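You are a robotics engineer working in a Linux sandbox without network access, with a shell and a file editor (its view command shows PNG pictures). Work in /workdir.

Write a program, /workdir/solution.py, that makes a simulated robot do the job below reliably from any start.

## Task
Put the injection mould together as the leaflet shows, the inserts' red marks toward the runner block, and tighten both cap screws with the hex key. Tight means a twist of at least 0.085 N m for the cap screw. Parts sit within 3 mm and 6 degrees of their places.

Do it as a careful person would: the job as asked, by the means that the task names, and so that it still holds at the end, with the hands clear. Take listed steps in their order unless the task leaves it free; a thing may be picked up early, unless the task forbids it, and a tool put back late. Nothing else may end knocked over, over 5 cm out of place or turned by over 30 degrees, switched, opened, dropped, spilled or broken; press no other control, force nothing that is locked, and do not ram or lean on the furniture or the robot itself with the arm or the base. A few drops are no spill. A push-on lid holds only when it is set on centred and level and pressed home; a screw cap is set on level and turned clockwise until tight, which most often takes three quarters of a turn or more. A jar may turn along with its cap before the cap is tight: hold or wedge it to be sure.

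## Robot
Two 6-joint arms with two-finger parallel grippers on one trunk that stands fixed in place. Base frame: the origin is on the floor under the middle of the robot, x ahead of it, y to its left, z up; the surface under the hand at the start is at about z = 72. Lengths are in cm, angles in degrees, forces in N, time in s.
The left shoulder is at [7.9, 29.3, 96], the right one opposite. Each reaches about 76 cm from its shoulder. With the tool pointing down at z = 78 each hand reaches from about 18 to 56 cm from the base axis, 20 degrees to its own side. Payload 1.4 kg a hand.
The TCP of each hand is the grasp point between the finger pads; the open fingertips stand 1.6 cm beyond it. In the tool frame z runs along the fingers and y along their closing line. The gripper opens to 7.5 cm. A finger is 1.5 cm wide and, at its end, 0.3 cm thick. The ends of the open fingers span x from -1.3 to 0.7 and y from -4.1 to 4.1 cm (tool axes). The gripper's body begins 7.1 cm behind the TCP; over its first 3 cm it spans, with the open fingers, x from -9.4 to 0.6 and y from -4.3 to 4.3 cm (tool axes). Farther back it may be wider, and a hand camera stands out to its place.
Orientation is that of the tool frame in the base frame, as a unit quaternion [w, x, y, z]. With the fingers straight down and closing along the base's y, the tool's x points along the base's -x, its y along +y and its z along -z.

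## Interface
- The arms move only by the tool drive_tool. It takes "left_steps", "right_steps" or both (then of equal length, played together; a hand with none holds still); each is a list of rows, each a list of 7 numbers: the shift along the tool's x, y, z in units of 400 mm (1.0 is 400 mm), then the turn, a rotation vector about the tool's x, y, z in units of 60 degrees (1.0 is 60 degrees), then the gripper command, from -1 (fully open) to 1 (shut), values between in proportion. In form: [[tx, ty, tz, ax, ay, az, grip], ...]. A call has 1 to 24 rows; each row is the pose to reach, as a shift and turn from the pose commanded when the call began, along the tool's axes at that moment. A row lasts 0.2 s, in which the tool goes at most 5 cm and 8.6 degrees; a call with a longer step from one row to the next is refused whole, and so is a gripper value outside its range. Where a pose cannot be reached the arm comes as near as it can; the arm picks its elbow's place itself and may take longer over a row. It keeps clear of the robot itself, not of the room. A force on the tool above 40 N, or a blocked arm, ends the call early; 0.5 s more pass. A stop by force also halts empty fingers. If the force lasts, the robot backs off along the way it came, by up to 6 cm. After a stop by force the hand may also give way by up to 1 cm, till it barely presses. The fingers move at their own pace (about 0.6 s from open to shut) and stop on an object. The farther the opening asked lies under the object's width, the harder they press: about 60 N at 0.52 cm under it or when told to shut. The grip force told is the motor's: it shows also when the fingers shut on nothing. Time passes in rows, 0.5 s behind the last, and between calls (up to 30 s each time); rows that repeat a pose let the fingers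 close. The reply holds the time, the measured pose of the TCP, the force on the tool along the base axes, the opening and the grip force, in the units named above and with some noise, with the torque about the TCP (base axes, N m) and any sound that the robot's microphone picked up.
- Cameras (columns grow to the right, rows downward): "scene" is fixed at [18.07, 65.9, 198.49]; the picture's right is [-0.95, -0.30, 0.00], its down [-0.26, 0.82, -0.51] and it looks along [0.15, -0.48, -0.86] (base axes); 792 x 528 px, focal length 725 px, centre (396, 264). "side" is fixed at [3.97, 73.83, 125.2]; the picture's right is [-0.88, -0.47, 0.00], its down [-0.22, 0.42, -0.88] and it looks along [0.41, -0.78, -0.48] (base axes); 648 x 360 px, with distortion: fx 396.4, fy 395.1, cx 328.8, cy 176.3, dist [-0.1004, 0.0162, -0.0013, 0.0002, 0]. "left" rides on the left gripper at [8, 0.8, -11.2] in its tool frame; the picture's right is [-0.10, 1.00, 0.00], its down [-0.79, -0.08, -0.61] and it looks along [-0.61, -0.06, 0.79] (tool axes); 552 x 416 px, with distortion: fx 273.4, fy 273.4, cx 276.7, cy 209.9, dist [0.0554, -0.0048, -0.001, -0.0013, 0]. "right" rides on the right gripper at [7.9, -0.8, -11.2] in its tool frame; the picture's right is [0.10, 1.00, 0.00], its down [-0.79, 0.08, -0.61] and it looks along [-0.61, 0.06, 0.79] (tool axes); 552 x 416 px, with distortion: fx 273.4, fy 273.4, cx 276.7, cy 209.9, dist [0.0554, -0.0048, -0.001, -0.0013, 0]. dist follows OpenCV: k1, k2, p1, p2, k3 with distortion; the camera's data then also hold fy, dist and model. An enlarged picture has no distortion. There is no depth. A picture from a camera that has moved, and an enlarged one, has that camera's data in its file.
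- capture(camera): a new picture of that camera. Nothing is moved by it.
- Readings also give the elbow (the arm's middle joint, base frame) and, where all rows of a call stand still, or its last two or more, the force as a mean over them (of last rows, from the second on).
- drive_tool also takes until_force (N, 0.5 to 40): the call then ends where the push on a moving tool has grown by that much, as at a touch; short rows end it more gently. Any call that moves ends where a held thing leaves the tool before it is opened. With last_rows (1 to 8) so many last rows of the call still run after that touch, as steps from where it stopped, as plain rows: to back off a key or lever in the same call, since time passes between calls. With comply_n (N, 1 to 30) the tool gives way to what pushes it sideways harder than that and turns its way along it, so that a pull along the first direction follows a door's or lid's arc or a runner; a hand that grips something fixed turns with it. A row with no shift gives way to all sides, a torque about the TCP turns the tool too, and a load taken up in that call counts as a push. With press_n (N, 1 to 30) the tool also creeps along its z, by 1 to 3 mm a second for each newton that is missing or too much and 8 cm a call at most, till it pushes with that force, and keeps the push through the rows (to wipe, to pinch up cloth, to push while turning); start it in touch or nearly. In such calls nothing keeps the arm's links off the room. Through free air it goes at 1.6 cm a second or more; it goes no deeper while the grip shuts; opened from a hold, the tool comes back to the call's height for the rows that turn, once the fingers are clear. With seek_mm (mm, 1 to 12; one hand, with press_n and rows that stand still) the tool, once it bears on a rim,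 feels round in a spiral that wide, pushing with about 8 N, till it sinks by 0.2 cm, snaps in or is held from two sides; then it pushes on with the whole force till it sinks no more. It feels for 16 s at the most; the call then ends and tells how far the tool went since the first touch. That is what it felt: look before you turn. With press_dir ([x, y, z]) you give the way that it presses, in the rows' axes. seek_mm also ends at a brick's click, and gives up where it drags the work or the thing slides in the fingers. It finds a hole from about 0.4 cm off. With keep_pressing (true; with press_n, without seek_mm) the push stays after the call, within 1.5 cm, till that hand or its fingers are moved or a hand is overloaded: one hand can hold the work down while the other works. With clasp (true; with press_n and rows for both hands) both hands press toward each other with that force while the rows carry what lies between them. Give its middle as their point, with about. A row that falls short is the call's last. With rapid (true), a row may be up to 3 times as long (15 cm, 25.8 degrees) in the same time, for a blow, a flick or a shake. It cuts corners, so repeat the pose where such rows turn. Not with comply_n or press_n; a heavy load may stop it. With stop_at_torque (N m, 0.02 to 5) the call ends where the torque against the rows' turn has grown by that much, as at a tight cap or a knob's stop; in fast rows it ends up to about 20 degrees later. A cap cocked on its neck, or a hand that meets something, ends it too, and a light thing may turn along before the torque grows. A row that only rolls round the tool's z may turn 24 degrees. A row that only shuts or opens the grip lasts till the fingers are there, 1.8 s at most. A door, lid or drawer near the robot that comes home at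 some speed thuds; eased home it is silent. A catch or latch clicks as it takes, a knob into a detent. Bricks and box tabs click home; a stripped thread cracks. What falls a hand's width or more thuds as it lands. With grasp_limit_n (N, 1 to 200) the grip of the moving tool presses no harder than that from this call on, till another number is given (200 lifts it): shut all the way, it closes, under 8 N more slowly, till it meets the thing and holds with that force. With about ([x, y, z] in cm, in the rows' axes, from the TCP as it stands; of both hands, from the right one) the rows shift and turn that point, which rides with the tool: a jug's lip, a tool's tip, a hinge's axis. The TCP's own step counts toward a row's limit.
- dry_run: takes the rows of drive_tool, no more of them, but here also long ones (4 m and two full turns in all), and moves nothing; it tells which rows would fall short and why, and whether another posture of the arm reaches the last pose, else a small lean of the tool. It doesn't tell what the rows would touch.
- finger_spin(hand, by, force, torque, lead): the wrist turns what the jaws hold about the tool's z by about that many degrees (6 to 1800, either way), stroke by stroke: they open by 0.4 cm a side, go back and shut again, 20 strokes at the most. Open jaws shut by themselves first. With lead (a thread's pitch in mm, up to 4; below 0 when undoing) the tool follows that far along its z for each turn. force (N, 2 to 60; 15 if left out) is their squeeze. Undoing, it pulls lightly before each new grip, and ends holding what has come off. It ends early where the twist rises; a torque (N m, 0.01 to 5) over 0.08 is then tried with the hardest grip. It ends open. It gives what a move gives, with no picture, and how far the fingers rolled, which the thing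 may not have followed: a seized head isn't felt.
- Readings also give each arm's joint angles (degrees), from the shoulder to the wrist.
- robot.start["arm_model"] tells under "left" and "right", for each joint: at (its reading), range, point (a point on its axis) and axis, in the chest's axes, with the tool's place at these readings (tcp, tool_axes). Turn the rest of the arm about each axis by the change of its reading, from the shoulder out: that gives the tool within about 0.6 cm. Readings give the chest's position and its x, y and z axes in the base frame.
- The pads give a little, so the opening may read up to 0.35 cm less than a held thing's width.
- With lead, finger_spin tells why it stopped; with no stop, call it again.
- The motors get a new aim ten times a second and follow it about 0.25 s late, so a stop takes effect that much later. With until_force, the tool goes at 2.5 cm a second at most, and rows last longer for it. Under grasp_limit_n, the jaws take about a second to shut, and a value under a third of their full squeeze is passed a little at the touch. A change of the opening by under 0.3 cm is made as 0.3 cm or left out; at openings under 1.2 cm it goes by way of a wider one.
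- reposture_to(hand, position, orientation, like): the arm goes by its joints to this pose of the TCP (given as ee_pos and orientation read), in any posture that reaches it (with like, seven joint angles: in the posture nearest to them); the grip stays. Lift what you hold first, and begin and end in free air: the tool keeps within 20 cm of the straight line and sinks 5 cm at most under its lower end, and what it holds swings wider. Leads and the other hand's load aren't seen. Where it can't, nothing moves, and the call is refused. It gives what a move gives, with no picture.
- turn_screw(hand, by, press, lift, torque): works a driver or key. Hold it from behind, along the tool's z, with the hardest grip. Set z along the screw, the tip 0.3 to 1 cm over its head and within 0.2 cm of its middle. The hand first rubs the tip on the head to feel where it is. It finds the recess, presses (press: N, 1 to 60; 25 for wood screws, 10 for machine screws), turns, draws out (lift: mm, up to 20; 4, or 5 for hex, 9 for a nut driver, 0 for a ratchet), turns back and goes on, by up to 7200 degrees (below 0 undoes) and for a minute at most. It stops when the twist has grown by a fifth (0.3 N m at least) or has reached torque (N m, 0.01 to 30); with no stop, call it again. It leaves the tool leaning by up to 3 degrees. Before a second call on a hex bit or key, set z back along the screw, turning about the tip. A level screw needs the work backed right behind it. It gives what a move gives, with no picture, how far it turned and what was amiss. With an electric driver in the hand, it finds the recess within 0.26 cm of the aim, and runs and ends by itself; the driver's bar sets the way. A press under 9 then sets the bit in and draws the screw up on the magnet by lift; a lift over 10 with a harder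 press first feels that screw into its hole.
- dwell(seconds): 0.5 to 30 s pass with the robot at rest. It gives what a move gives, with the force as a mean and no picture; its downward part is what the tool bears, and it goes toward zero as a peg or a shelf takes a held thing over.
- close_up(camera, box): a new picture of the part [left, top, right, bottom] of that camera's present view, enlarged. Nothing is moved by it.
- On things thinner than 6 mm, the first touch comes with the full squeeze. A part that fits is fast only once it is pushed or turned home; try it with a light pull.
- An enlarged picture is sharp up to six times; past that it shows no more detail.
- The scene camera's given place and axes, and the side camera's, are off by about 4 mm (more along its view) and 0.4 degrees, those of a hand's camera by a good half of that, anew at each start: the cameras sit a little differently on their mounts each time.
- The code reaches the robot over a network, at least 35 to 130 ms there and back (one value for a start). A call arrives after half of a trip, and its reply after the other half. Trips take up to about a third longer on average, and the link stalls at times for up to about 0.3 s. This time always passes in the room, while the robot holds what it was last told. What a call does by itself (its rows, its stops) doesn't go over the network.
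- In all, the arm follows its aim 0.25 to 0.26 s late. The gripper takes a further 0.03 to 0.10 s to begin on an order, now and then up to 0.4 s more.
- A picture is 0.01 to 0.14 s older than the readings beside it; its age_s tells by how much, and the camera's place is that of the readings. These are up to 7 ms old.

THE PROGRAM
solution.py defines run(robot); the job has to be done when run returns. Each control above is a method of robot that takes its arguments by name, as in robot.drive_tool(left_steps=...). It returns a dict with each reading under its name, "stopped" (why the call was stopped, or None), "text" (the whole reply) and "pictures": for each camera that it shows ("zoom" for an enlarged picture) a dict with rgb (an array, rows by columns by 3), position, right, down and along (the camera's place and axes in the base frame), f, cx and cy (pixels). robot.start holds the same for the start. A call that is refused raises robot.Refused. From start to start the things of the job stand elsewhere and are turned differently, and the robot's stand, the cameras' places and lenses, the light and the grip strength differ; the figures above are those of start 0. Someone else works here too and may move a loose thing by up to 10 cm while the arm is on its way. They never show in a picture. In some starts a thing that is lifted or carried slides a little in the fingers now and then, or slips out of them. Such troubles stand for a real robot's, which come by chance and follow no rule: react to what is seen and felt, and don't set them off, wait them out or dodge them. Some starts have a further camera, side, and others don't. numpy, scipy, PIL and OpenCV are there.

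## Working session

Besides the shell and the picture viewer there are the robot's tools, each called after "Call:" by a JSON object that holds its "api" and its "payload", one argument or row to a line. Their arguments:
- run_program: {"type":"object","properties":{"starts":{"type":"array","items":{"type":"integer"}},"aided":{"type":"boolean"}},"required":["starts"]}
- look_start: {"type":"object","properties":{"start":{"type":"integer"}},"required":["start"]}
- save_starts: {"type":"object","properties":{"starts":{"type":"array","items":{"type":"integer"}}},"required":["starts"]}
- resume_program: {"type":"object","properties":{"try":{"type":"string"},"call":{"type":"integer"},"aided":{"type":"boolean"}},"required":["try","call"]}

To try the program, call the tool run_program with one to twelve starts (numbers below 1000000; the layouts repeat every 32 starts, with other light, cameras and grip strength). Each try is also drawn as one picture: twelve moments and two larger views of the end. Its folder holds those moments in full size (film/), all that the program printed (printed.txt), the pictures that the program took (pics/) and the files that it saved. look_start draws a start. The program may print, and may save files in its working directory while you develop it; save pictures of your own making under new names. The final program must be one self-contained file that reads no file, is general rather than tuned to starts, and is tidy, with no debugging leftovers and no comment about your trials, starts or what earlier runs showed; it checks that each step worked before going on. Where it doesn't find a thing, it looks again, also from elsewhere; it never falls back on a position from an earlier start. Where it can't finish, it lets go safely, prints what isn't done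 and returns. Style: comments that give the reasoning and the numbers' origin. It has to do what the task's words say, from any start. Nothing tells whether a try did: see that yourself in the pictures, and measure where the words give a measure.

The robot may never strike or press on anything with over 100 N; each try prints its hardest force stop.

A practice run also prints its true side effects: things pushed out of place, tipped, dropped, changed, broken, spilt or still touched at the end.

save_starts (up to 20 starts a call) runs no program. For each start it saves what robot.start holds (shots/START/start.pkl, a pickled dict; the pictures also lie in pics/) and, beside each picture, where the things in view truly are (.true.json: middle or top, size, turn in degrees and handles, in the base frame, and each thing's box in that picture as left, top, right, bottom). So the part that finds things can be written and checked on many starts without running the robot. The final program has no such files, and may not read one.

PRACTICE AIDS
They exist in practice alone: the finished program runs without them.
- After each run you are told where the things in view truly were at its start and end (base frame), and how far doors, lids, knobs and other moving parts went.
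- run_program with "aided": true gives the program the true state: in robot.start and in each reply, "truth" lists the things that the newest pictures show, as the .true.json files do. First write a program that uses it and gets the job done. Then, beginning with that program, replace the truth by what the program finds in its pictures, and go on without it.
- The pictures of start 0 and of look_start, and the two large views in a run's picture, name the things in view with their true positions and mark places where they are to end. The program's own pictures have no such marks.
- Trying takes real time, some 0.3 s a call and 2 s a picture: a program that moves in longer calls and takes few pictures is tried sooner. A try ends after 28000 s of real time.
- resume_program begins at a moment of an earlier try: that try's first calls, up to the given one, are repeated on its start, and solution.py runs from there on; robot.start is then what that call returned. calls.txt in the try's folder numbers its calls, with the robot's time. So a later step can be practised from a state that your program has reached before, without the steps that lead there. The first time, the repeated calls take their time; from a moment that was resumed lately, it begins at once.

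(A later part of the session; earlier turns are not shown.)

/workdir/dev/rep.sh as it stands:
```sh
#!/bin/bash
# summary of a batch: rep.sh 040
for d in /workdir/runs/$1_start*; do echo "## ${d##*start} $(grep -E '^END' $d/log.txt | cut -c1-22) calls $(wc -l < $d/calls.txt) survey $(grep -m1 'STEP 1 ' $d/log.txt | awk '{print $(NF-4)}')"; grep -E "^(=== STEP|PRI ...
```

View /tmp/a.png

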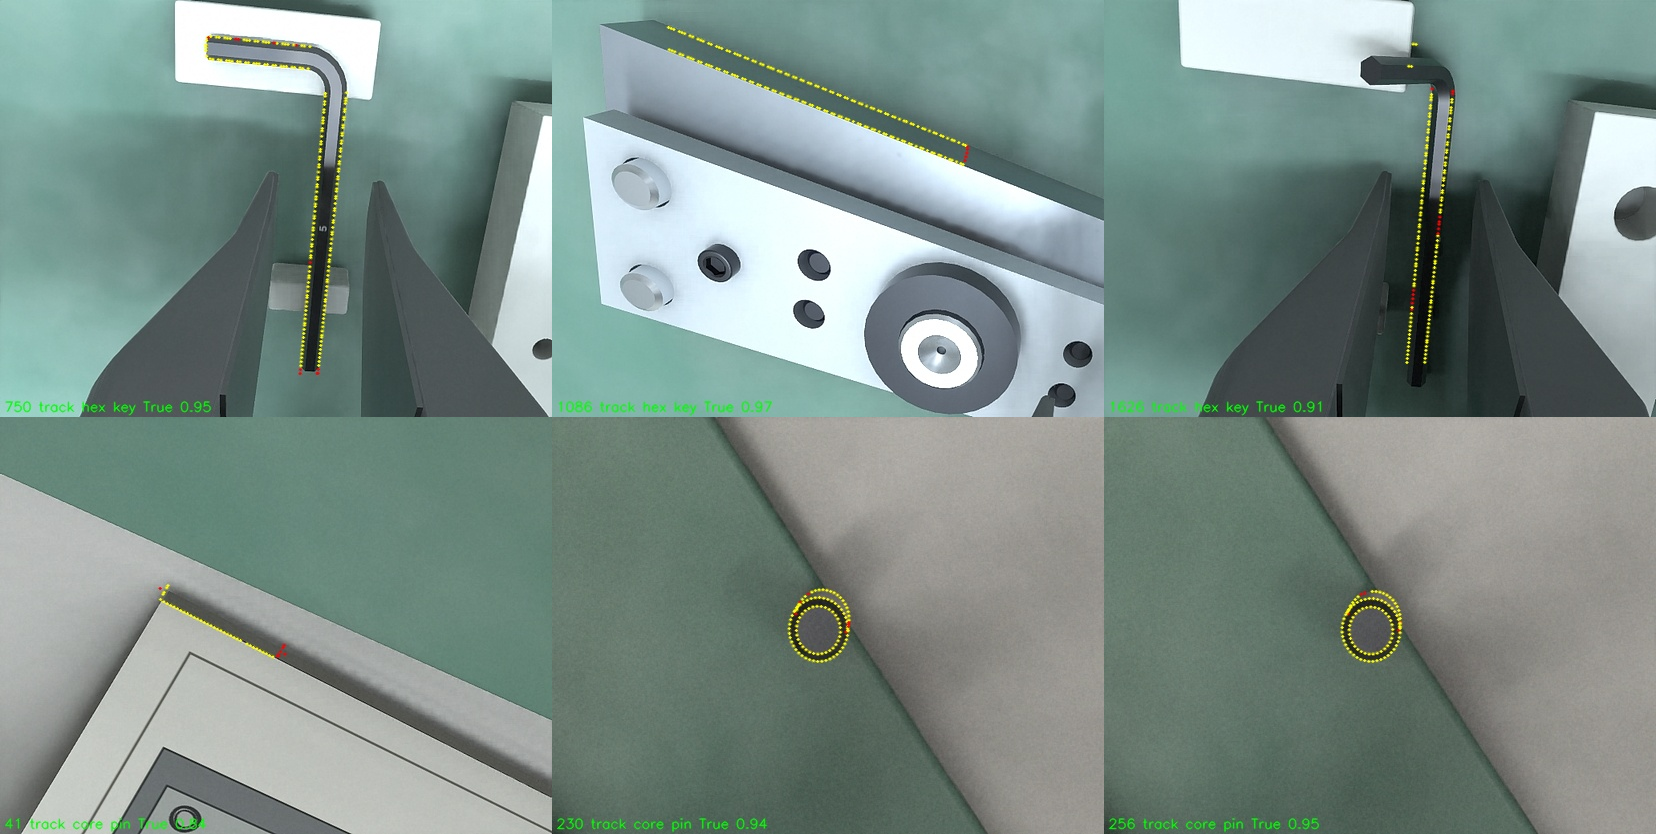

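Call:
{"api": "run_program", "payload": {
  "starts": [1,5,18,26,27,0,4,6,8,10,11,12],
  "aided": true
}}

```text
start 1: the program ran to its end; ended at 2086 s after 1546 calls; force stops 0; side effects: none; picture: runs/041_start1/film.png
truly, at the start (base frame, cm): guide pillar middle [54.0, 14.5, 76.0], turned -90.0 degrees; guide pillar middle [54.0, 10.0, 76.0], turned -90.0 degrees; guide pillar middle [54.0, 5.5, 76.0], turned -90.0 degrees; guide pillar middle [54.0, 1.0, 76.0], turned -90.0 degrees; brass sprue pin middle [46.5, 0.6, 74.9], turned -90.0 degrees; runner block middle [33.7, -7.0, 74.0], turned -153.0 degrees; cavity insert middle [35.1, 9.6, 74.0], turned 145.0 degrees; cavity insert middle [27.6, -17.6, 73.8], turned -120.0 degrees; core pin middle [38.3, 19.7, 73.3], turned -116.0 degrees; core pin middle [63.3, 17.4, 73.3], turned 161.0 degrees; core pin middle [48.4, -4.3, 74.1], turned 13.0 degrees; core pin middle [37.3, -9.5, 74.1], turned 10.0 degrees; mould plate middle [58.7, -59.8, 73.5], turned -33.0 degrees; sprue bush middle [37.0, -55.0, 75.4], turned -90.0 degrees; locating ring middle [48.6, -74.8, 72.5], turned -170.0 degrees; cap screw middle [52.6, -40.1, 73.2], turned -52.0 degrees
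truly, at the end (base frame, cm): guide pillar middle [43.0, -15.5, 76.2], turned -112.0 degrees; guide pillar middle [43.0, -33.5, 76.2], turned 105.0 degrees; guide pillar middle [46.2, -15.5, 76.2], turned 134.0 degrees; guide pillar middle [46.2, -33.5, 76.2], turned -123.0 degrees; brass sprue pin middle [44.6, -24.5, 75.0], turned -135.0 degrees; runner block middle [44.5, -24.5, 75.6], turned 90.0 degrees; cavity insert middle [44.6, -28.1, 75.6], turned -90.0 degrees; cavity insert middle [44.5, -20.9, 75.6], turned 90.0 degrees; core pin middle [43.7, -20.2, 76.7], turned 165.0 degrees; core pin middle [43.7, -28.9, 76.7], turned 78.0 degrees; core pin middle [45.4, -28.9, 76.7], turned -106.0 degrees; core pin middle [45.4, -20.2, 76.7], turned -102.0 degrees; mould plate middle [44.6, -24.6, 77.5], turned 90.0 degrees; sprue bush middle [44.5, -24.6, 78.2], turned 4.0 degrees; locating ring middle [44.5, -24.7, 78.7], turned -43.0 degrees; cap screw middle [44.6, -17.5, 76.9], turned 89.0 degrees
 ['cap screw off [-21.75 -11.37   0.  ] tilt 85/85 yaw 0', "the cap screw isn't in its place", 'The mould is together, and both cap screws are tight.'] 3

start 5: the program ran to its end; ended at 4278 s after 2798 calls; force stops 0; side effects: none; picture: runs/041_start5/film.png
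truly, at the start (base frame, cm): guide pillar middle [54.0, 14.5, 76.0], turned -90.0 degrees; guide pillar middle [54.0, 10.0, 76.0], turned -90.0 degrees; guide pillar middle [54.0, 5.5, 76.0], turned -90.0 degrees; guide pillar middle [54.0, 1.0, 76.0], turned -90.0 degrees; brass sprue pin middle [46.5, 0.6, 74.9], turned -90.0 degrees; runner block middle [61.2, 4.4, 74.0], turned -175.0 degrees; cavity insert middle [44.8, 25.7, 73.2], turned -156.0 degrees; cavity insert middle [38.7, -3.1, 74.0], turned 173.0 degrees; core pin middle [30.1, 18.1, 74.1], turned 93.0 degrees; core pin middle [60.9, -10.7, 74.1], turned 80.0 degrees; core pin middle [50.5, 12.9, 73.2], turned 98.0 degrees; core pin middle [60.8, -20.1, 74.1], turned -66.0 degrees; mould plate middle [56.4, -48.3, 73.5], turned -88.0 degrees; sprue bush middle [37.0, -55.0, 75.4], turned -90.0 degrees; locating ring middle [31.1, -44.1, 73.3], turned 102.0 degrees; cap screw middle [35.5, -39.4, 73.2], turned 171.0 degrees
truly, at the end (base frame, cm): guide pillar middle [43.0, -33.5, 76.2], turned 105.0 degrees; guide pillar middle [46.1, -15.5, 76.2], turned -140.0 degrees; guide pillar middle [42.9, -15.5, 76.2], turned -105.0 degrees; guide pillar middle [46.2, -33.5, 76.2], turned -121.0 degrees; runner block middle [44.6, -24.5, 75.6], turned 90.0 degrees; cavity insert middle [44.6, -20.9, 75.6], turned 90.0 degrees; cavity insert middle [44.6, -28.1, 75.6], turned -90.0 degrees; core pin middle [43.8, -28.8, 76.7], turned 71.0 degrees; core pin middle [43.7, -20.2, 76.7], turned 118.0 degrees; mould plate middle [44.5, -24.4, 77.5], turned -89.0 degrees; sprue bush middle [44.5, -24.4, 78.2], turned -13.0 degrees; locating ring middle [44.5, -24.4, 78.7], turned -135.0 degrees; cap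 screw middle [44.6, -17.5, 76.9], turned 142.0 degrees; cap screw middle [44.6, -31.5, 76.9], turned 63.0 degrees; mould bolster middle [44.6, -24.5, 74.2], turned -90.0 degrees; hex key middle [45.8, -55.0, 73.8], turned -91.0 degrees
 ['cap screw off [ -4.56 -26.81  -0.  ] tilt 85/85 yaw 0', "the cap screw isn't in its place", 'the hex key has missed the screw', 'the hex key has missed the screw', "the right hand doesn't get to its place", 'no hex key is to be found', 'Not done: tightening a cap screw'] 7

start 18: the program ran to its end; ended at 2035 s after 1513 calls; force stops 0; side effects: none; picture: runs/041_start18/film.png
truly, at the start (base frame, cm): guide pillar middle [49.0, 19.5, 76.0], turned -90.0 degrees; guide pillar middle [49.0, 15.0, 76.0], turned -90.0 degrees; guide pillar middle [49.0, 10.5, 76.0], turned -90.0 degrees; guide pillar middle [49.0, 6.0, 76.0], turned -90.0 degrees; brass sprue pin middle [41.5, 5.6, 74.9], turned -90.0 degrees; runner block middle [21.5, -3.7, 73.1], turned 8.0 degrees; cavity insert middle [51.4, -2.9, 74.0], turned -111.0 degrees; cavity insert middle [30.7, 5.3, 74.0], turned 100.0 degrees; core pin middle [52.2, 4.8, 74.1], turned 93.0 degrees; core pin middle [46.0, 7.2, 74.1], turned -173.0 degrees; core pin middle [29.0, 0.4, 74.1], turned 39.0 degrees; core pin middle [41.1, 1.5, 73.2], turned 17.0 degrees; mould plate middle [48.5, -52.4, 73.5], turned -102.0 degrees; sprue bush middle [32.0, -50.0, 75.4], turned -90.0 degrees; locating ring middle [28.2, -56.1, 73.3], turned 19.0 degrees; cap screw middle [36.9, -33.4, 73.2], turned -162.0 degrees
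truly, at the end (base frame, cm): guide pillar middle [37.9, -10.5, 76.2], turned -165.0 degrees; guide pillar middle [37.9, -28.5, 76.2], turned -135.0 degrees; guide pillar middle [41.1, -10.5, 76.2], turned -135.0 degrees; guide pillar middle [41.1, -28.5, 76.2], turned -15.0 degrees; brass sprue pin middle [39.5, -19.5, 75.0], turned -135.0 degrees; runner block middle [39.5, -19.5, 75.6], turned 90.0 degrees; cavity insert middle [39.5, -15.9, 75.6], turned 90.0 degrees; cavity insert middle [39.5, -23.1, 75.6], turned -90.0 degrees; core pin middle [38.6, -23.8, 76.7], turned 36.0 degrees; core pin middle [40.3, -15.2, 76.7], turned 45.0 degrees; core pin middle [40.3, -23.8, 76.7], turned -5.0 degrees; core pin middle [38.6, -15.2, 76.7], turned 119.0 degrees; mould plate middle [39.4, -19.4, 77.5], turned 90.0 degrees; sprue bush middle [39.4, -19.4, 78.2], turned 6.0 degrees; locating ring middle [39.3, -19.5, 78.7], turned 170.0 degrees; cap screw middle [39.5, -12.5, 76.9], turned -59.0 degrees
 ['cap screw off [12.28  1.9   0.  ] tilt 85/85 yaw 0', "the right hand doesn't get to its place", 'The mould is together, and both cap screws are tight.'] 3

start 26: the program ran to its end; ended at 2403 s after 1682 calls; force stops 0; side effects: none; picture: runs/041_start26/film.png
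truly, at the start (base frame, cm): guide pillar middle [54.0, 29.5, 76.0], turned -90.0 degrees; guide pillar middle [54.0, 25.0, 76.0], turned -90.0 degrees; guide pillar middle [54.0, 20.5, 76.0], turned -90.0 degrees; guide pillar middle [54.0, 16.0, 76.0], turned -90.0 degrees; brass sprue pin middle [46.5, 15.6, 74.9], turned -90.0 degrees; runner block middle [35.5, 38.1, 73.2], turned 159.0 degrees; cavity insert middle [27.6, 16.0, 73.8], turned -150.0 degrees; cavity insert middle [42.2, 40.6, 73.2], turned 165.0 degrees; core pin middle [52.5, 32.2, 74.1], turned -77.0 degrees; core pin middle [43.8, 35.1, 72.4], turned 173.0 degrees; core pin middle [27.2, 28.4, 72.4], turned -90.0 degrees; core pin middle [63.4, 23.4, 73.3], turned -53.0 degrees; mould plate middle [59.0, -44.4, 73.5], turned 101.0 degrees; sprue bush middle [37.0, -40.0, 75.4], turned -90.0 degrees; locating ring middle [30.2, -28.9, 73.3], turned -67.0 degrees; cap screw middle [32.3, -46.1, 73.2], turned -86.0 degrees
truly, at the end (base frame, cm): guide pillar middle [43.0, -0.5, 76.2], turned 44.0 degrees; guide pillar middle [42.9, -18.5, 76.2], turned -83.0 degrees; guide pillar middle [46.2, -0.5, 76.2], turned -105.0 degrees; guide pillar middle [46.1, -18.5, 76.2], turned -140.0 degrees; brass sprue pin middle [44.5, -9.4, 75.0], turned -75.0 degrees; runner block middle [44.5, -9.4, 75.6], turned 90.0 degrees; cavity insert middle [44.5, -5.9, 75.6], turned 90.0 degrees; cavity insert middle [44.6, -13.1, 75.6], turned -90.0 degrees; core pin middle [45.4, -5.2, 76.7], turned 72.0 degrees; core pin middle [45.4, -13.8, 76.7], turned -46.0 degrees; core pin middle [43.7, -13.8, 76.7], turned -75.0 degrees; core pin middle [43.7, -5.2, 76.7], turned -50.0 degrees; mould plate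 middle [44.6, -9.6, 77.5], turned 90.0 degrees; sprue bush middle [44.6, -9.6, 78.2], turned 34.0 degrees; locating ring middle [44.5, -9.6, 78.7], turned 9.0 degrees; cap screw middle [44.5, -2.4, 76.9], turned 176.0 degrees
 ['cap screw off [17.57 -4.48  0.02] tilt 85/85 yaw 0', "the cavity insert isn't where it was", 'The mould is together, and both cap screws are tight.'] 3

start 27: the program ran to its end; ended at 2530 s after 1915 calls; force stops 0; side effects: none; picture: runs/041_start27/film.png
truly, at the start (base frame, cm): guide pillar middle [49.0, 14.5, 76.0], turned -90.0 degrees; guide pillar middle [49.0, 10.0, 76.0], turned -90.0 degrees; guide pillar middle [49.0, 5.5, 76.0], turned -90.0 degrees; guide pillar middle [49.0, 1.0, 76.0], turned -90.0 degrees; brass sprue pin middle [41.5, 0.6, 74.9], turned -90.0 degrees; runner block middle [25.0, 18.3, 74.0], turned -117.0 degrees; cavity insert middle [24.3, -4.8, 74.0], turned -135.0 degrees; cavity insert middle [28.2, -14.8, 74.0], turned -42.0 degrees; core pin middle [58.7, 8.1, 73.3], turned 9.0 degrees; core pin middle [38.9, 23.3, 73.3], turned 166.0 degrees; core pin middle [53.3, -17.8, 74.1], turned 59.0 degrees; core pin middle [56.3, 20.8, 73.3], turned -51.0 degrees; mould plate middle [52.2, -60.3, 73.5], turned 92.0 degrees; sprue bush middle [32.0, -55.0, 75.4], turned -90.0 degrees; locating ring middle [36.0, -73.3, 72.5], turned 53.0 degrees; cap screw middle [29.7, -44.3, 73.2], turned -167.0 degrees
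truly, at the end (base frame, cm): guide pillar middle [41.2, -15.5, 76.2], turned -135.0 degrees; guide pillar middle [38.0, -15.5, 76.2], turned -105.0 degrees; guide pillar middle [37.9, -33.5, 76.2], turned -135.0 degrees; guide pillar middle [41.1, -33.5, 76.2], turned 131.0 degrees; runner block middle [39.5, -24.5, 75.6], turned 90.0 degrees; cavity insert middle [39.5, -28.1, 75.6], turned -91.0 degrees; cavity insert middle [39.5, -20.9, 75.6], turned 90.0 degrees; core pin middle [40.4, -20.2, 76.7], turned -163.0 degrees; core pin middle [38.7, -28.8, 76.7], turned 105.0 degrees; core pin middle [40.4, -28.8, 76.7], turned -32.0 degrees; core pin middle [38.7, -20.2, 76.7], turned -169.0 degrees; mould plate middle [39.5, -24.6, 77.5], turned -90.0 degrees; sprue bush middle [39.5, -24.6, 78.2], turned -23.0 degrees; locating ring middle [39.5, -24.7, 78.7], turned 67.0 degrees; cap screw middle [39.5, -17.5, 76.9], turned -45.0 degrees; cap screw middle [39.5, -31.5, 76.9], turned 76.0 degrees
 ['cap screw off [ 13.78 -18.13   0.  ] tilt 85/85 yaw 0', 'no free way for the left arm', "the cap screw isn't held as it should be", "the cap screw isn't held as it should be", "the hex key didn't stay as it was laid", 'The mould is together, and both cap screws are tight.'] 6

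start 0: the program ran to its end; ended at 1988 s after 1452 calls; force stops 0; side effects: none; picture: runs/041_start0/film.png
truly, at the start (base frame, cm): guide pillar middle [49.0, 24.5, 76.0], turned -90.0 degrees; guide pillar middle [49.0, 20.0, 76.0], turned -90.0 degrees; guide pillar middle [49.0, 15.5, 76.0], turned -90.0 degrees; guide pillar middle [49.0, 11.0, 76.0], turned -90.0 degrees; brass sprue pin middle [41.5, 10.6, 74.9], turned -90.0 degrees; runner block middle [53.2, 7.0, 74.0], turned -175.0 degrees; cavity insert middle [34.0, 34.3, 73.2], turned -102.0 degrees; cavity insert middle [54.4, 21.2, 74.0], turned -73.0 degrees; core pin middle [30.2, 8.7, 74.1], turned 115.0 degrees; core pin middle [54.7, 30.9, 73.3], turned -41.0 degrees; core pin middle [31.3, 25.0, 74.1], turned -170.0 degrees; core pin middle [22.0, 5.7, 73.3], turned 125.0 degrees; mould plate middle [52.6, -28.0, 73.5], turned 85.0 degrees; sprue bush middle [32.0, -45.0, 75.4], turned -90.0 degrees; locating ring middle [28.1, -63.5, 72.5], turned 159.0 degrees; cap screw middle [54.1, -47.0, 73.2], turned 37.0 degrees
truly, at the end (base frame, cm): guide pillar middle [37.9, -5.5, 76.2], turned 146.0 degrees; guide pillar middle [37.9, -23.5, 76.2], turned -85.0 degrees; guide pillar middle [41.1, -5.5, 76.2], turned -53.0 degrees; guide pillar middle [41.1, -23.5, 76.2], turned -105.0 degrees; brass sprue pin middle [39.6, -14.4, 75.0], turned 75.0 degrees; runner block middle [39.5, -14.5, 75.6], turned 90.0 degrees; cavity insert middle [39.5, -10.9, 75.6], turned 90.0 degrees; cavity insert middle [39.5, -18.1, 75.6], turned -90.0 degrees; core pin middle [38.7, -18.8, 76.7], turned 55.0 degrees; core pin middle [38.7, -10.2, 76.7], turned -116.0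 degrees; core pin middle [40.4, -10.2, 76.7], turned 40.0 degrees; core pin middle [40.4, -18.8, 76.7], turned 124.0 degrees; mould plate middle [39.5, -14.6, 77.5], turned 90.0 degrees; sprue bush middle [39.4, -14.6, 78.2], turned 23.0 degrees; locating ring middle [39.4, -14.7, 78.7], turned -128.0 degrees; cap screw middle [39.6, -7.4, 76.9], turned -76.0 degrees
 ['cap screw off [-30.99   8.79  -0.31] tilt 70/85 yaw 0', "the cap screw isn't where it was", "the cap screw isn't in its place", "the fingers didn't close on the locating ring", 'The mould is together, and both cap screws are tight.'] 5

start 4: the program ran to its end; ended at 1904 s after 1427 calls; force stops 0; side effects: none; picture: runs/041_start4/film.png
truly, at the start (base frame, cm): guide pillar middle [54.0, 19.5, 76.0], turned -90.0 degrees; guide pillar middle [54.0, 15.0, 76.0], turned -90.0 degrees; guide pillar middle [54.0, 10.5, 76.0], turned -90.0 degrees; guide pillar middle [54.0, 6.0, 76.0], turned -90.0 degrees; brass sprue pin middle [46.5, 5.6, 74.9], turned -90.0 degrees; runner block middle [27.7, -13.8, 73.8], turned 138.0 degrees; cavity insert middle [30.8, 12.1, 74.0], turned 10.0 degrees; cavity insert middle [29.3, 26.7, 73.2], turned -176.0 degrees; core pin middle [48.7, 26.9, 73.3], turned 60.0 degrees; core pin middle [53.9, -8.0, 74.1], turned 11.0 degrees; core pin middle [59.7, -9.5, 74.1], turned 81.0 degrees; core pin middle [34.8, -2.0, 74.1], turned -8.0 degrees; mould plate middle [43.5, -64.9, 73.3], turned -160.0 degrees; sprue bush middle [37.0, -50.0, 75.4], turned -90.0 degrees; locating ring middle [28.9, -44.1, 73.3], turned -48.0 degrees; cap screw middle [43.3, -40.9, 73.2], turned 113.0 degrees
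truly, at the end (base frame, cm): guide pillar middle [43.0, -10.5, 76.2], turned -136.0 degrees; guide pillar middle [42.9, -28.5, 76.2], turned -75.0 degrees; guide pillar middle [46.2, -10.5, 76.2], turned -117.0 degrees; guide pillar middle [46.1, -28.5, 76.2], turned -149.0 degrees; brass sprue pin middle [44.6, -19.5, 75.0], turned 75.0 degrees; runner block middle [44.5, -19.5, 75.6], turned 90.0 degrees; cavity insert middle [44.5, -15.9, 75.6], turned 90.0 degrees; cavity insert middle [44.5, -23.1, 75.6], turned -90.0 degrees; core pin middle [43.7, -15.3, 76.7], turned -16.0 degrees; core pin middle [45.4, -23.8, 76.7], turned 162.0 degrees; core pin middle [43.7, -23.8, 76.7], turned 48.0 degrees; core pin middle [45.4, -15.2, 76.7], turned -121.0 degrees; mould plate middle [44.6, -19.5, 77.5], turned 90.0 degrees; sprue bush middle [44.6, -19.5, 78.2], turned -7.0 degrees; locating ring middle [44.6, -19.5, 78.7], turned 83.0 degrees; cap screw middle [44.6, -12.5, 76.9], turned 118.0 degrees
 ['cap screw off [-12.06   3.31   0.  ] tilt 85/85 yaw 0', 'The mould is together, and both cap screws are tight.'] 2

start 6: the program ran to its end; ended at 2512 s after 1796 calls; force stops 0; side effects: none; picture: runs/041_start6/film.png
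truly, at the start (base frame, cm): guide pillar middle [49.0, 29.5, 76.0], turned -90.0 degrees; guide pillar middle [49.0, 25.0, 76.0], turned -90.0 degrees; guide pillar middle [49.0, 20.5, 76.0], turned -90.0 degrees; guide pillar middle [49.0, 16.0, 76.0], turned -90.0 degrees; brass sprue pin middle [41.5, 15.6, 74.9], turned -90.0 degrees; runner block middle [58.1, 19.2, 73.2], turned -10.0 degrees; cavity insert middle [24.0, 2.5, 74.0], turned -67.0 degrees; cavity insert middle [25.3, 12.0, 74.0], turned -174.0 degrees; core pin middle [51.7, 29.5, 74.1], turned -151.0 degrees; core pin middle [47.1, 33.0, 74.1], turned 69.0 degrees; core pin middle [55.9, 28.3, 74.1], turned 46.0 degrees; core pin middle [51.6, 2.0, 74.1], turned -14.0 degrees; mould plate middle [54.6, -41.3, 73.5], turned 10.0 degrees; sprue bush middle [32.0, -40.0, 75.4], turned -90.0 degrees; locating ring middle [50.1, -30.8, 73.3], turned -36.0 degrees; cap screw middle [26.2, -54.6, 72.4], turned -149.0 degrees
truly, at the end (base frame, cm): guide pillar middle [41.1, -0.4, 76.2], turned -87.0 degrees; guide pillar middle [37.9, -0.4, 76.2], turned 172.0 degrees; guide pillar middle [41.1, -18.4, 76.2], turned -85.0 degrees; guide pillar middle [37.9, -18.4, 76.2], turned -118.0 degrees; brass sprue pin middle [39.5, -9.5, 75.0], turned -165.0 degrees; runner block middle [39.5, -9.5, 75.6], turned -90.0 degrees; cavity insert middle [39.5, -5.8, 75.6], turned 89.0 degrees; cavity insert middle [39.5, -13.1, 75.6], turned -90.0 degrees; core pin middle [40.4, -13.7, 76.7], turned 133.0 degrees; core pin middle [38.7, -5.1, 76.7], turned -19.0 degrees; core pin middle [40.4, -5.1, 76.7], turned -2.0 degrees; core pin middle [38.7, -13.7, 76.7], turned -27.0 degrees; mould plate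 middle [39.5, -9.4, 77.5], turned 90.0 degrees; sprue bush middle [39.5, -9.4, 78.2], turned 40.0 degrees; locating ring middle [39.5, -9.5, 78.7], turned 127.0 degrees; cap screw middle [39.5, -16.4, 76.9], turned 59.0 degrees
 ['cap screw off [29.67 36.85  0.74] tilt 81/86 yaw 0', 'the right arm is caught on something', 'the right arm is caught on something', "the fingers didn't close on the locating ring", "the hex key doesn't go in", 'the hex key has missed the screw', 'The mould is together, and both cap screws are tight.'] 7

start 8: the program ran to its end; ended at 2057 s after 1515 calls; force stops 0; side effects: none; picture: runs/041_start8/film.png
truly, at the start (base frame, cm): guide pillar middle [49.0, 24.5, 76.0], turned -90.0 degrees; guide pillar middle [49.0, 20.0, 76.0], turned -90.0 degrees; guide pillar middle [49.0, 15.5, 76.0], turned -90.0 degrees; guide pillar middle [49.0, 11.0, 76.0], turned -90.0 degrees; brass sprue pin middle [41.5, 10.6, 74.9], turned -90.0 degrees; runner block middle [49.7, 1.6, 74.0], turned 54.0 degrees; cavity insert middle [58.0, 14.4, 73.7], turned 162.0 degrees; cavity insert middle [57.9, 21.6, 73.7], turned 70.0 degrees; core pin middle [43.7, 27.9, 74.1], turned -179.0 degrees; core pin middle [56.4, -0.8, 74.1], turned 31.0 degrees; core pin middle [52.3, -14.6, 74.1], turned -88.0 degrees; core pin middle [24.0, 27.0, 74.1], turned -127.0 degrees; mould plate middle [51.0, -46.0, 73.5], turned -103.0 degrees; sprue bush middle [32.0, -45.0, 75.4], turned -90.0 degrees; locating ring middle [23.8, -52.7, 73.3], turned 30.0 degrees; cap screw middle [26.6, -21.9, 73.2], turned -119.0 degrees
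truly, at the end (base frame, cm): guide pillar middle [37.9, -23.4, 76.2], turned -93.0 degrees; guide pillar middle [41.1, -5.4, 76.2], turned 135.0 degrees; guide pillar middle [41.1, -23.4, 76.2], turned -152.0 degrees; guide pillar middle [37.9, -5.4, 76.2], turned 127.0 degrees; brass sprue pin middle [39.5, -14.4, 75.0], turned -75.0 degrees; runner block middle [39.5, -14.5, 75.6], turned -90.0 degrees; cavity insert middle [39.5, -10.8, 75.6], turned 90.0 degrees; cavity insert middle [39.5, -18.1, 75.6], turned -90.0 degrees; core pin middle [38.6, -10.1, 76.7], turned -25.0 degrees; core pin middle [38.7, -18.8, 76.7], turned 15.0 degrees; core pin middle [40.4, -18.8, 76.7], turned -177.0 degrees; core pin middle [40.4, -10.1, 76.7], turned 84.0 degrees; mould plate middle [39.4, -14.4, 77.5], turned 90.0 degrees; sprue bush middle [39.4, -14.4, 78.2], turned 18.0 degrees; locating ring middle [39.4, -14.5, 78.7], turned 179.0 degrees; cap screw middle [39.5, -21.5, 76.9], turned 133.0 degrees
 ['cap screw off [19.84 -0.48  0.  ] tilt 85/85 yaw 0', 'The mould is together, and both cap screws are tight.'] 2

start 10: the program ran to its end; ended at 1890 s after 1437 calls; force stops 0; side effects: none; picture: runs/041_start10/film.png
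truly, at the start (base frame, cm): guide pillar middle [54.0, 29.5, 76.0], turned -90.0 degrees; guide pillar middle [54.0, 25.0, 76.0], turned -90.0 degrees; guide pillar middle [54.0, 20.5, 76.0], turned -90.0 degrees; guide pillar middle [54.0, 16.0, 76.0], turned -90.0 degrees; brass sprue pin middle [46.5, 15.6, 74.9], turned -90.0 degrees; runner block middle [43.6, 8.6, 74.0], turned -94.0 degrees; cavity insert middle [30.1, 15.4, 74.0], turned 55.0 degrees; cavity insert middle [59.0, 8.3, 74.0], turned 44.0 degrees; core pin middle [31.5, 35.0, 73.3], turned 129.0 degrees; core pin middle [37.2, 17.5, 74.1], turned 23.0 degrees; core pin middle [38.4, 13.7, 74.1], turned 18.0 degrees; core pin middle [51.9, 35.5, 73.3], turned -141.0 degrees; mould plate middle [54.5, -47.8, 73.5], turned -2.0 degrees; sprue bush middle [37.0, -40.0, 75.4], turned -90.0 degrees; locating ring middle [36.8, -25.9, 73.3], turned -113.0 degrees; cap screw middle [36.9, -13.2, 73.2], turned 92.0 degrees
truly, at the end (base frame, cm): guide pillar middle [42.9, -0.5, 76.2], turned -143.0 degrees; guide pillar middle [42.9, -18.5, 76.2], turned -15.0 degrees; guide pillar middle [46.1, -0.5, 76.2], turned 45.0 degrees; guide pillar middle [46.1, -18.5, 76.2], turned -55.0 degrees; brass sprue pin middle [44.5, -9.5, 75.0], turned -75.0 degrees; runner block middle [44.5, -9.5, 75.6], turned 90.0 degrees; cavity insert middle [44.5, -5.9, 75.6], turned 90.0 degrees; cavity insert middle [44.5, -13.1, 75.6], turned -90.0 degrees; core pin middle [43.6, -13.8, 76.7], turned 55.0 degrees; core pin middle [43.6, -5.2, 76.7], turned -108.0 degrees; core pin middle [45.3, -13.8, 76.7], turned -82.0 degrees; core pin middle [45.3, -5.2, 76.7], turned -170.0 degrees; mould plate middle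 [44.5, -9.4, 77.5], turned 90.0 degrees; sprue bush middle [44.4, -9.4, 78.2], turned 35.0 degrees; locating ring middle [44.4, -9.5, 78.7], turned 53.0 degrees; cap screw middle [44.5, -2.5, 76.9], turned 174.0 degrees
 ['cap screw off [ 17.15 -27.54   0.  ] tilt 85/85 yaw 0', 'The mould is together, and both cap screws are tight.'] 2

start 11: the program ran to its end; ended at 1995 s after 1472 calls; force stops 0; side effects: none; picture: runs/041_start11/film.png
truly, at the start (base frame, cm): guide pillar middle [54.0, 19.5, 76.0], turned -90.0 degrees; guide pillar middle [54.0, 15.0, 76.0], turned -90.0 degrees; guide pillar middle [54.0, 10.5, 76.0], turned -90.0 degrees; guide pillar middle [54.0, 6.0, 76.0], turned -90.0 degrees; brass sprue pin middle [46.5, 5.6, 74.9], turned -90.0 degrees; runner block middle [33.3, 18.1, 74.0], turned 132.0 degrees; cavity insert middle [35.5, -4.3, 74.0], turned 91.0 degrees; cavity insert middle [31.5, 31.1, 73.2], turned 174.0 degrees; core pin middle [28.6, 9.7, 74.1], turned -89.0 degrees; core pin middle [61.7, 23.9, 73.3], turned -121.0 degrees; core pin middle [41.3, 15.4, 74.1], turned 19.0 degrees; core pin middle [29.4, -17.4, 74.1], turned 10.0 degrees; mould plate middle [60.6, -53.7, 73.5], turned -165.0 degrees; sprue bush middle [37.0, -50.0, 75.4], turned -90.0 degrees; locating ring middle [31.3, -46.5, 73.3], turned 133.0 degrees; cap screw middle [36.1, -59.8, 73.2], turned -171.0 degrees
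truly, at the end (base frame, cm): guide pillar middle [42.9, -10.5, 76.2], turned -141.0 degrees; guide pillar middle [42.9, -28.5, 76.2], turned 33.0 degrees; guide pillar middle [46.1, -10.5, 76.2], turned -105.0 degrees; guide pillar middle [46.1, -28.5, 76.2], turned -144.0 degrees; brass sprue pin middle [44.5, -19.5, 75.0], turned 75.0 degrees; runner block middle [44.5, -19.5, 75.6], turned 90.0 degrees; cavity insert middle [44.5, -23.1, 75.6], turned -90.0 degrees; cavity insert middle [44.5, -15.9, 75.6], turned 91.0 degrees; core pin middle [45.4, -23.8, 76.7], turned -172.0 degrees; core pin middle [43.7, -15.2, 76.7], turned -144.0 degrees; core pin middle [43.7, -23.8, 76.7], turned -23.0 degrees; core pin middle [45.4, -15.2, 76.7], turned -82.0 degrees; mould plate middle [44.4, -19.4, 77.5], turned -90.0 degrees; sprue bush middle [44.4, -19.5, 78.2], turned 6.0 degrees; locating ring middle [44.4, -19.5, 78.7], turned -132.0 degrees; cap screw middle [44.5, -26.5, 76.9], turned 32.0 degrees
 ['cap screw off [23.4  26.84  0.01] tilt 85/85 yaw 0', "the runner block isn't where it was", 'The mould is together, and both cap screws are tight.'] 3

start 12: the program ran to its end; ended at 1975 s after 1501 calls; force stops 0; side effects: none; picture: runs/041_start12/film.png
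truly, at the start (base frame, cm): guide pillar middle [49.0, 19.5, 76.0], turned -90.0 degrees; guide pillar middle [49.0, 15.0, 76.0], turned -90.0 degrees; guide pillar middle [49.0, 10.5, 76.0], turned -90.0 degrees; guide pillar middle [49.0, 6.0, 76.0], turned -90.0 degrees; brass sprue pin middle [41.5, 5.6, 74.9], turned -90.0 degrees; runner block middle [25.9, 15.8, 74.0], turned 2.0 degrees; cavity insert middle [38.3, -2.9, 74.0], turned 16.0 degrees; cavity insert middle [26.2, -20.0, 74.0], turned -134.0 degrees; core pin middle [24.9, -2.8, 74.1], turned -140.0 degrees; core pin middle [46.8, -10.0, 74.1], turned 55.0 degrees; core pin middle [53.0, 10.0, 74.1], turned 63.0 degrees; core pin middle [33.0, 21.6, 74.1], turned 121.0 degrees; mould plate middle [48.2, -52.4, 73.5], turned -96.0 degrees; sprue bush middle [32.0, -50.0, 75.4], turned -90.0 degrees; locating ring middle [29.6, -33.5, 73.3], turned -57.0 degrees; cap screw middle [54.8, -33.2, 73.2], turned 62.0 degrees
truly, at the end (base frame, cm): guide pillar middle [37.9, -28.5, 76.2], turned -81.0 degrees; guide pillar middle [41.2, -10.5, 76.2], turned -165.0 degrees; guide pillar middle [38.0, -10.5, 76.2], turned 45.0 degrees; guide pillar middle [41.1, -28.5, 76.2], turned -135.0 degrees; brass sprue pin middle [39.5, -19.5, 75.0], turned 75.0 degrees; runner block middle [39.5, -19.5, 75.6], turned -90.0 degrees; cavity insert middle [39.5, -15.9, 75.6], turned 90.0 degrees; cavity insert middle [39.6, -23.0, 75.6], turned -90.0 degrees; core pin middle [40.4, -23.8, 76.7], turned 176.0 degrees; core pin middle [40.4, -15.2, 76.7], turned -19.0 degrees; core pin middle [38.7, -15.1, 76.7], turned 131.0 degrees; core pin middle [38.7, -23.7, 76.7], turned 76.0 degrees; mould plate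 middle [39.6, -19.5, 77.5], turned 90.0 degrees; sprue bush middle [39.5, -19.5, 78.2], turned 7.0 degrees; locating ring middle [39.5, -19.6, 78.7], turned 77.0 degrees; cap screw middle [39.5, -26.5, 76.9], turned 110.0 degrees
 ['cap screw off [-15.79  -2.67   0.  ] tilt 85/85 yaw 0', 'the hex key has missed the screw', 'the hex key has slipped out of the fingers', 'The mould is together, and both cap screws are tight.'] 4
```

```bash
cd /workdir && bash dev/rep.sh 041 10; for s in 5; do awk '/=== STEP 19/{f=1} f' runs/041_start$s/log.txt | grep -E "^(===|PRINT|FLATS|> (take|work_key|lay_down|seat|recover|search)|< (seat|try_rim|line_up|press_down)|    TEXT|    STOP)" | cut -c1-170 | head -70; done
```

```text
## 0 END t 1987.5 cpu 94.88 calls 1452 survey 225.9
     [14] the cap screw isn't where it was
     [15] the cap screw isn't in its place
     [18] the fingers didn't close on the locating ring
     [21] The mould is together, and both cap screws are tight.
## 1 END t 2086.0 cpu 96.02 calls 1546 survey 301.8
     [15] the cap screw isn't in its place
     [21] The mould is together, and both cap screws are tight.
## 10 END t 1889.5 cpu 96.72 calls 1437 survey 180.4
     [21] The mould is together, and both cap screws are tight.
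## 11 END t 1995.0 cpu 106.4 calls 1472 survey 285.0
     [2] the runner block isn't where it was
     [21] The mould is together, and both cap screws are tight.
## 12 END t 1975.2 cpu 86.83 calls 1501 survey 164.8
     [19] the hex key has missed the screw
     [20] STOP drive_tool stopped in row 16 (right hand): the held thing left the tool; the commande
     [20] the hex key has slipped out of the fingers
     [21] The mould is together, and both cap screws are tight.
## 18 END t 2035.1 cpu 93.83 calls 1513 survey 196.6
     [2] TEXT 156 right hand out of reach, approached as far as the arm can: row 2 (row 2: the arm 
     [2] the right hand doesn't get to its place
     [21] The mould is together, and both cap screws are tight.
## 26 END t 2402.8 cpu 119.6 calls 1682 survey 362.5
     [4] the cavity insert isn't where it was
     [21] The mould is together, and both cap screws are tight.
## 27 END t 2529.8 cpu 128.4 calls 1915 survey 357.1
     [8] no free way for the left arm
  2x   [15] the cap screw isn't held as it should be
     [19] the hex key didn't stay as it was laid
     [21] The mould is together, and both cap screws are tight.
## 4 END t 1903.5 cpu 98.74 calls 1427 survey 191.4
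     [21] The mould is together, and both cap screws are tight.
## 5 END t 4278.4 cpu 339.0 calls 2798 survey 247.5
     [15] the cap screw isn't in its place
     [19] the hex key has missed the screw
     [20] the hex key has missed the screw
     [20] the right hand doesn't get to its place
     [20] no hex key is to be found
     [21] Not done: tightening a cap screw
## 6 END t 2512.2 cpu 123.8 calls 1796 survey 314.0
     [14] TEXT 806 right hand out of reach, approached as far as the arm can: row 12 (row 12: the ar
  2x   [14] the right arm is caught on something
     [18] the fingers didn't close on the locating ring
     [19] the hex key doesn't go in
     [19] the hex key has missed the screw
     [21] The mould is together, and both cap screws are tight.
## 8 END t 2056.7 cpu 99.94 calls 1515 survey 210.7
     [14] TEXT 869 right hand out of reach, approached as far as the arm can: row 3 (row 3: the arm 
     [21] The mould is together, and both cap screws are tight.
=== STEP 19 tightening a cap screw t 1852.9 call 1349 cpu 106
FLATS [ 0.02 -6.99  2.3 ] -21.993399842805587 [([44.5, -17.5, 76.9], 142.0)]
> take hex key
> work_key cap screw
> seat
< line_up [ 0.37 -7.14  6.75] [0.16 0.2 ] 128.0 [0.0, 0.9, -0.3] t 1895.8
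< try_rim [ 0.11 -6.77  5.83] [1.66 1.57] 127.9 [-1.3, -0.7, 6.3] t 1903.1
< line_up [-0.15 -7.77  6.58] [-0.27  0.21] 128.2 [1.5, -1.4, -2.8] t 1912.2
< try_rim [-0.54 -7.68  5.34] [0.17 1.72] 128.2 [-1.1, 0.8, 4.4] t 1919.4
< seat [-0.46 -7.7   5.52] [-0.04  1.6 ] 128.2 [-1.1, 0.8, 4.4] t 1919.4
PRINT the hex key has missed the screw
> recover hex key
> lay_down
FLATS [ 0.02 -6.99  2.3 ] -21.681117461586258 [([44.5, -17.5, 76.9], 142.0)]
> take hex key
> work_key cap screw
> seat
< line_up [ 0.3  -7.11  6.68] [0.03 0.4 ] 128.3 [-1.0, 0.8, -0.5] t 1973.8
< try_rim [ 0.13 -6.82  5.8 ] [1.37 1.55] 128.3 [-1.4, 0.5, 7.3] t 1981.0
< line_up [ 0.13 -7.43  6.62] [0.02 0.38] 128.3 [0.5, 0.4, -1.7] t 1987.3
< try_rim [-0.06 -7.09  5.48] [1.05 1.25] 128.8 [0.0, 0.7, 4.1] t 1994.5
< seat [ 0.04 -7.11  5.7 ] [1.36 0.81] 128.7 [0.0, 0.7, 4.1] t 1994.5
> lay_down
FLATS [ 0.02 -6.99  2.3 ] 2.5024018340568888 [([44.6, -17.5, 76.9], 142.0)]
=== STEP 20 tightening a cap screw t 2052.2 call 1523 cpu 114
FLATS [-0.02  6.93  2.31] 20.755138293615744 [([44.6, -17.5, 76.9], 142.0)]
> take hex key
> work_key cap screw
> seat
< line_up [0.35 7.   6.91] [0.51 0.33] 111.0 [-2.8, 0.4, -2.7] t 2097.2
< try_rim [-1.14  6.62  4.16] [-0.42  4.58] 110.8 [-0.1, -0.1, 3.6] t 2104.3
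< seat [-1.09  6.66  4.28] [-0.43  4.5 ] 110.7 [-0.1, -0.1, 3.6] t 2104.3
PRINT the hex key has missed the screw
> recover hex key
> lay_down
FLATS [-0.02  6.93  2.31] 22.208451881320617 [([44.6, -17.5, 76.9], 142.0)]
> take hex key
PRINT the right hand doesn't get to its place
> recover hex key
> search
> search
> search
PRINT no hex key is to be found
=== STEP 21 laying the hex key on its rests t 3887.3 call 2604 cpu 304
> search
PRINT Not done: tightening a cap screw
```

```bash
cd /workdir && for d in runs/04[01]_start*; do echo -n "${d##*/}: "; awk '/=== STEP 19/{f=1} f' $d/log.txt | awk '/^> seat/{printf " |"} /^< try_rim/{printf "r"} /^> press_down/{printf "p"} /^PRINT the hex/{printf "X"} /^> take/{printf " T"}'; echo; done; awk '/=== STEP 20/{f=1} f' runs/041_start5/log.txt | grep -v certainty | sed -n '/> seat/,/PRINT/p' | head -60 | cut -c1-200
```

```text
040_start1:  T T T T T T T T T T T T T T T T TX T T T T |r
040_start15:  T |r T |r T |r
040_start18: 
040_start2:  T |r T |rr
040_start21:  T |rrrrrX T |r T |r
040_start26: 
040_start27: 
040_start28:  T |r T |r
040_start3:  T |r T |r T |r
040_start5: 
040_start7:  T |r T |r
040_start9:  T |r T |rrr
041_start0:  T |r T |r
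041_start1:  T |r T |r
041_start10:  T |r T |r
041_start11:  T |r T |r
041_start12:  T |rrX T |r T |r T |rX T
041_start18:  T |r T |r
041_start26:  T |r T |r T |r
041_start27:  T |r T |r |rX T |r
041_start4:  T |r T |r T |r
041_start5:  T |rrX T |rr T |rX T
041_start6:  T |rrrrrrrX T |rrrrX T |r T |r T |r
041_start8:  T |r T |r
> seat
  look  right t=2093.3 ok=True 316/342 [ 0.   -0.   -0.02  0.    0.03  0.03]
  track #1440 hex key True 0.82/72 [ 0.03 -0.04  0.03 -0.35 -0.18  0.03]
> line_up
    follow 1 [ 0.65  1.87  0.47 -3.75 -0.19  0.03] err [-0.44 -0.03 -0.42  0.87  0.19 -0.14] tip [ 0.1  -0.22  0.  ]
  look  right t=2094.8 ok=True 318/345 [-0.01 -0.01 -0.01  0.03 -0.01 -0.1 ]
  track #1441 hex key True 0.81/72 [ 0.    0.01 -0.01  0.06  0.02  0.03]
    jerk [-0.56  0.7  -0.26] -> [-0.23  0.01 -0.01 -0.7   0.99 -0.3 ]
  look  right t=2096.0 ok=True 309/320 [-0.04  0.13  0.   -0.18  0.01 -0.01]
  track #1442 hex key True 0.79/72 [ 0.01  0.01 -0.01  0.03  0.    0.03]
    jerk [-0.  -0.2  0. ] -> [-0.09 -0.02 -0.03 -0.01 -0.1   0.  ]
  look  right t=2097.2 ok=True 303/321 [ 0.02  0.06  0.03 -0.07  0.06 -0.03]
  track #1443 hex key True 0.78/73 [ 0.    0.01 -0.01  0.07  0.01  0.02]
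< line_up [0.35 7.   6.91] [0.51 0.33] 111.0 [-2.8, 0.4, -2.7] t 2097.2
> try_rim
< try_rim [-1.14  6.62  4.16] [-0.42  4.58] 110.8 [-0.1, -0.1, 3.6] t 2104.3
  look  right t=2104.3 ok=True 397/460 [-0.13  0.01 -0.01  0.07  0.08  0.08]
  track #1444 hex key True 0.96/50 [ 0.   -0.01  0.   -0.09  0.06  0.03]
< seat [-1.09  6.66  4.28] [-0.43  4.5 ] 110.7 [-0.1, -0.1, 3.6] t 2104.3
PRINT the hex key has missed the screw
```

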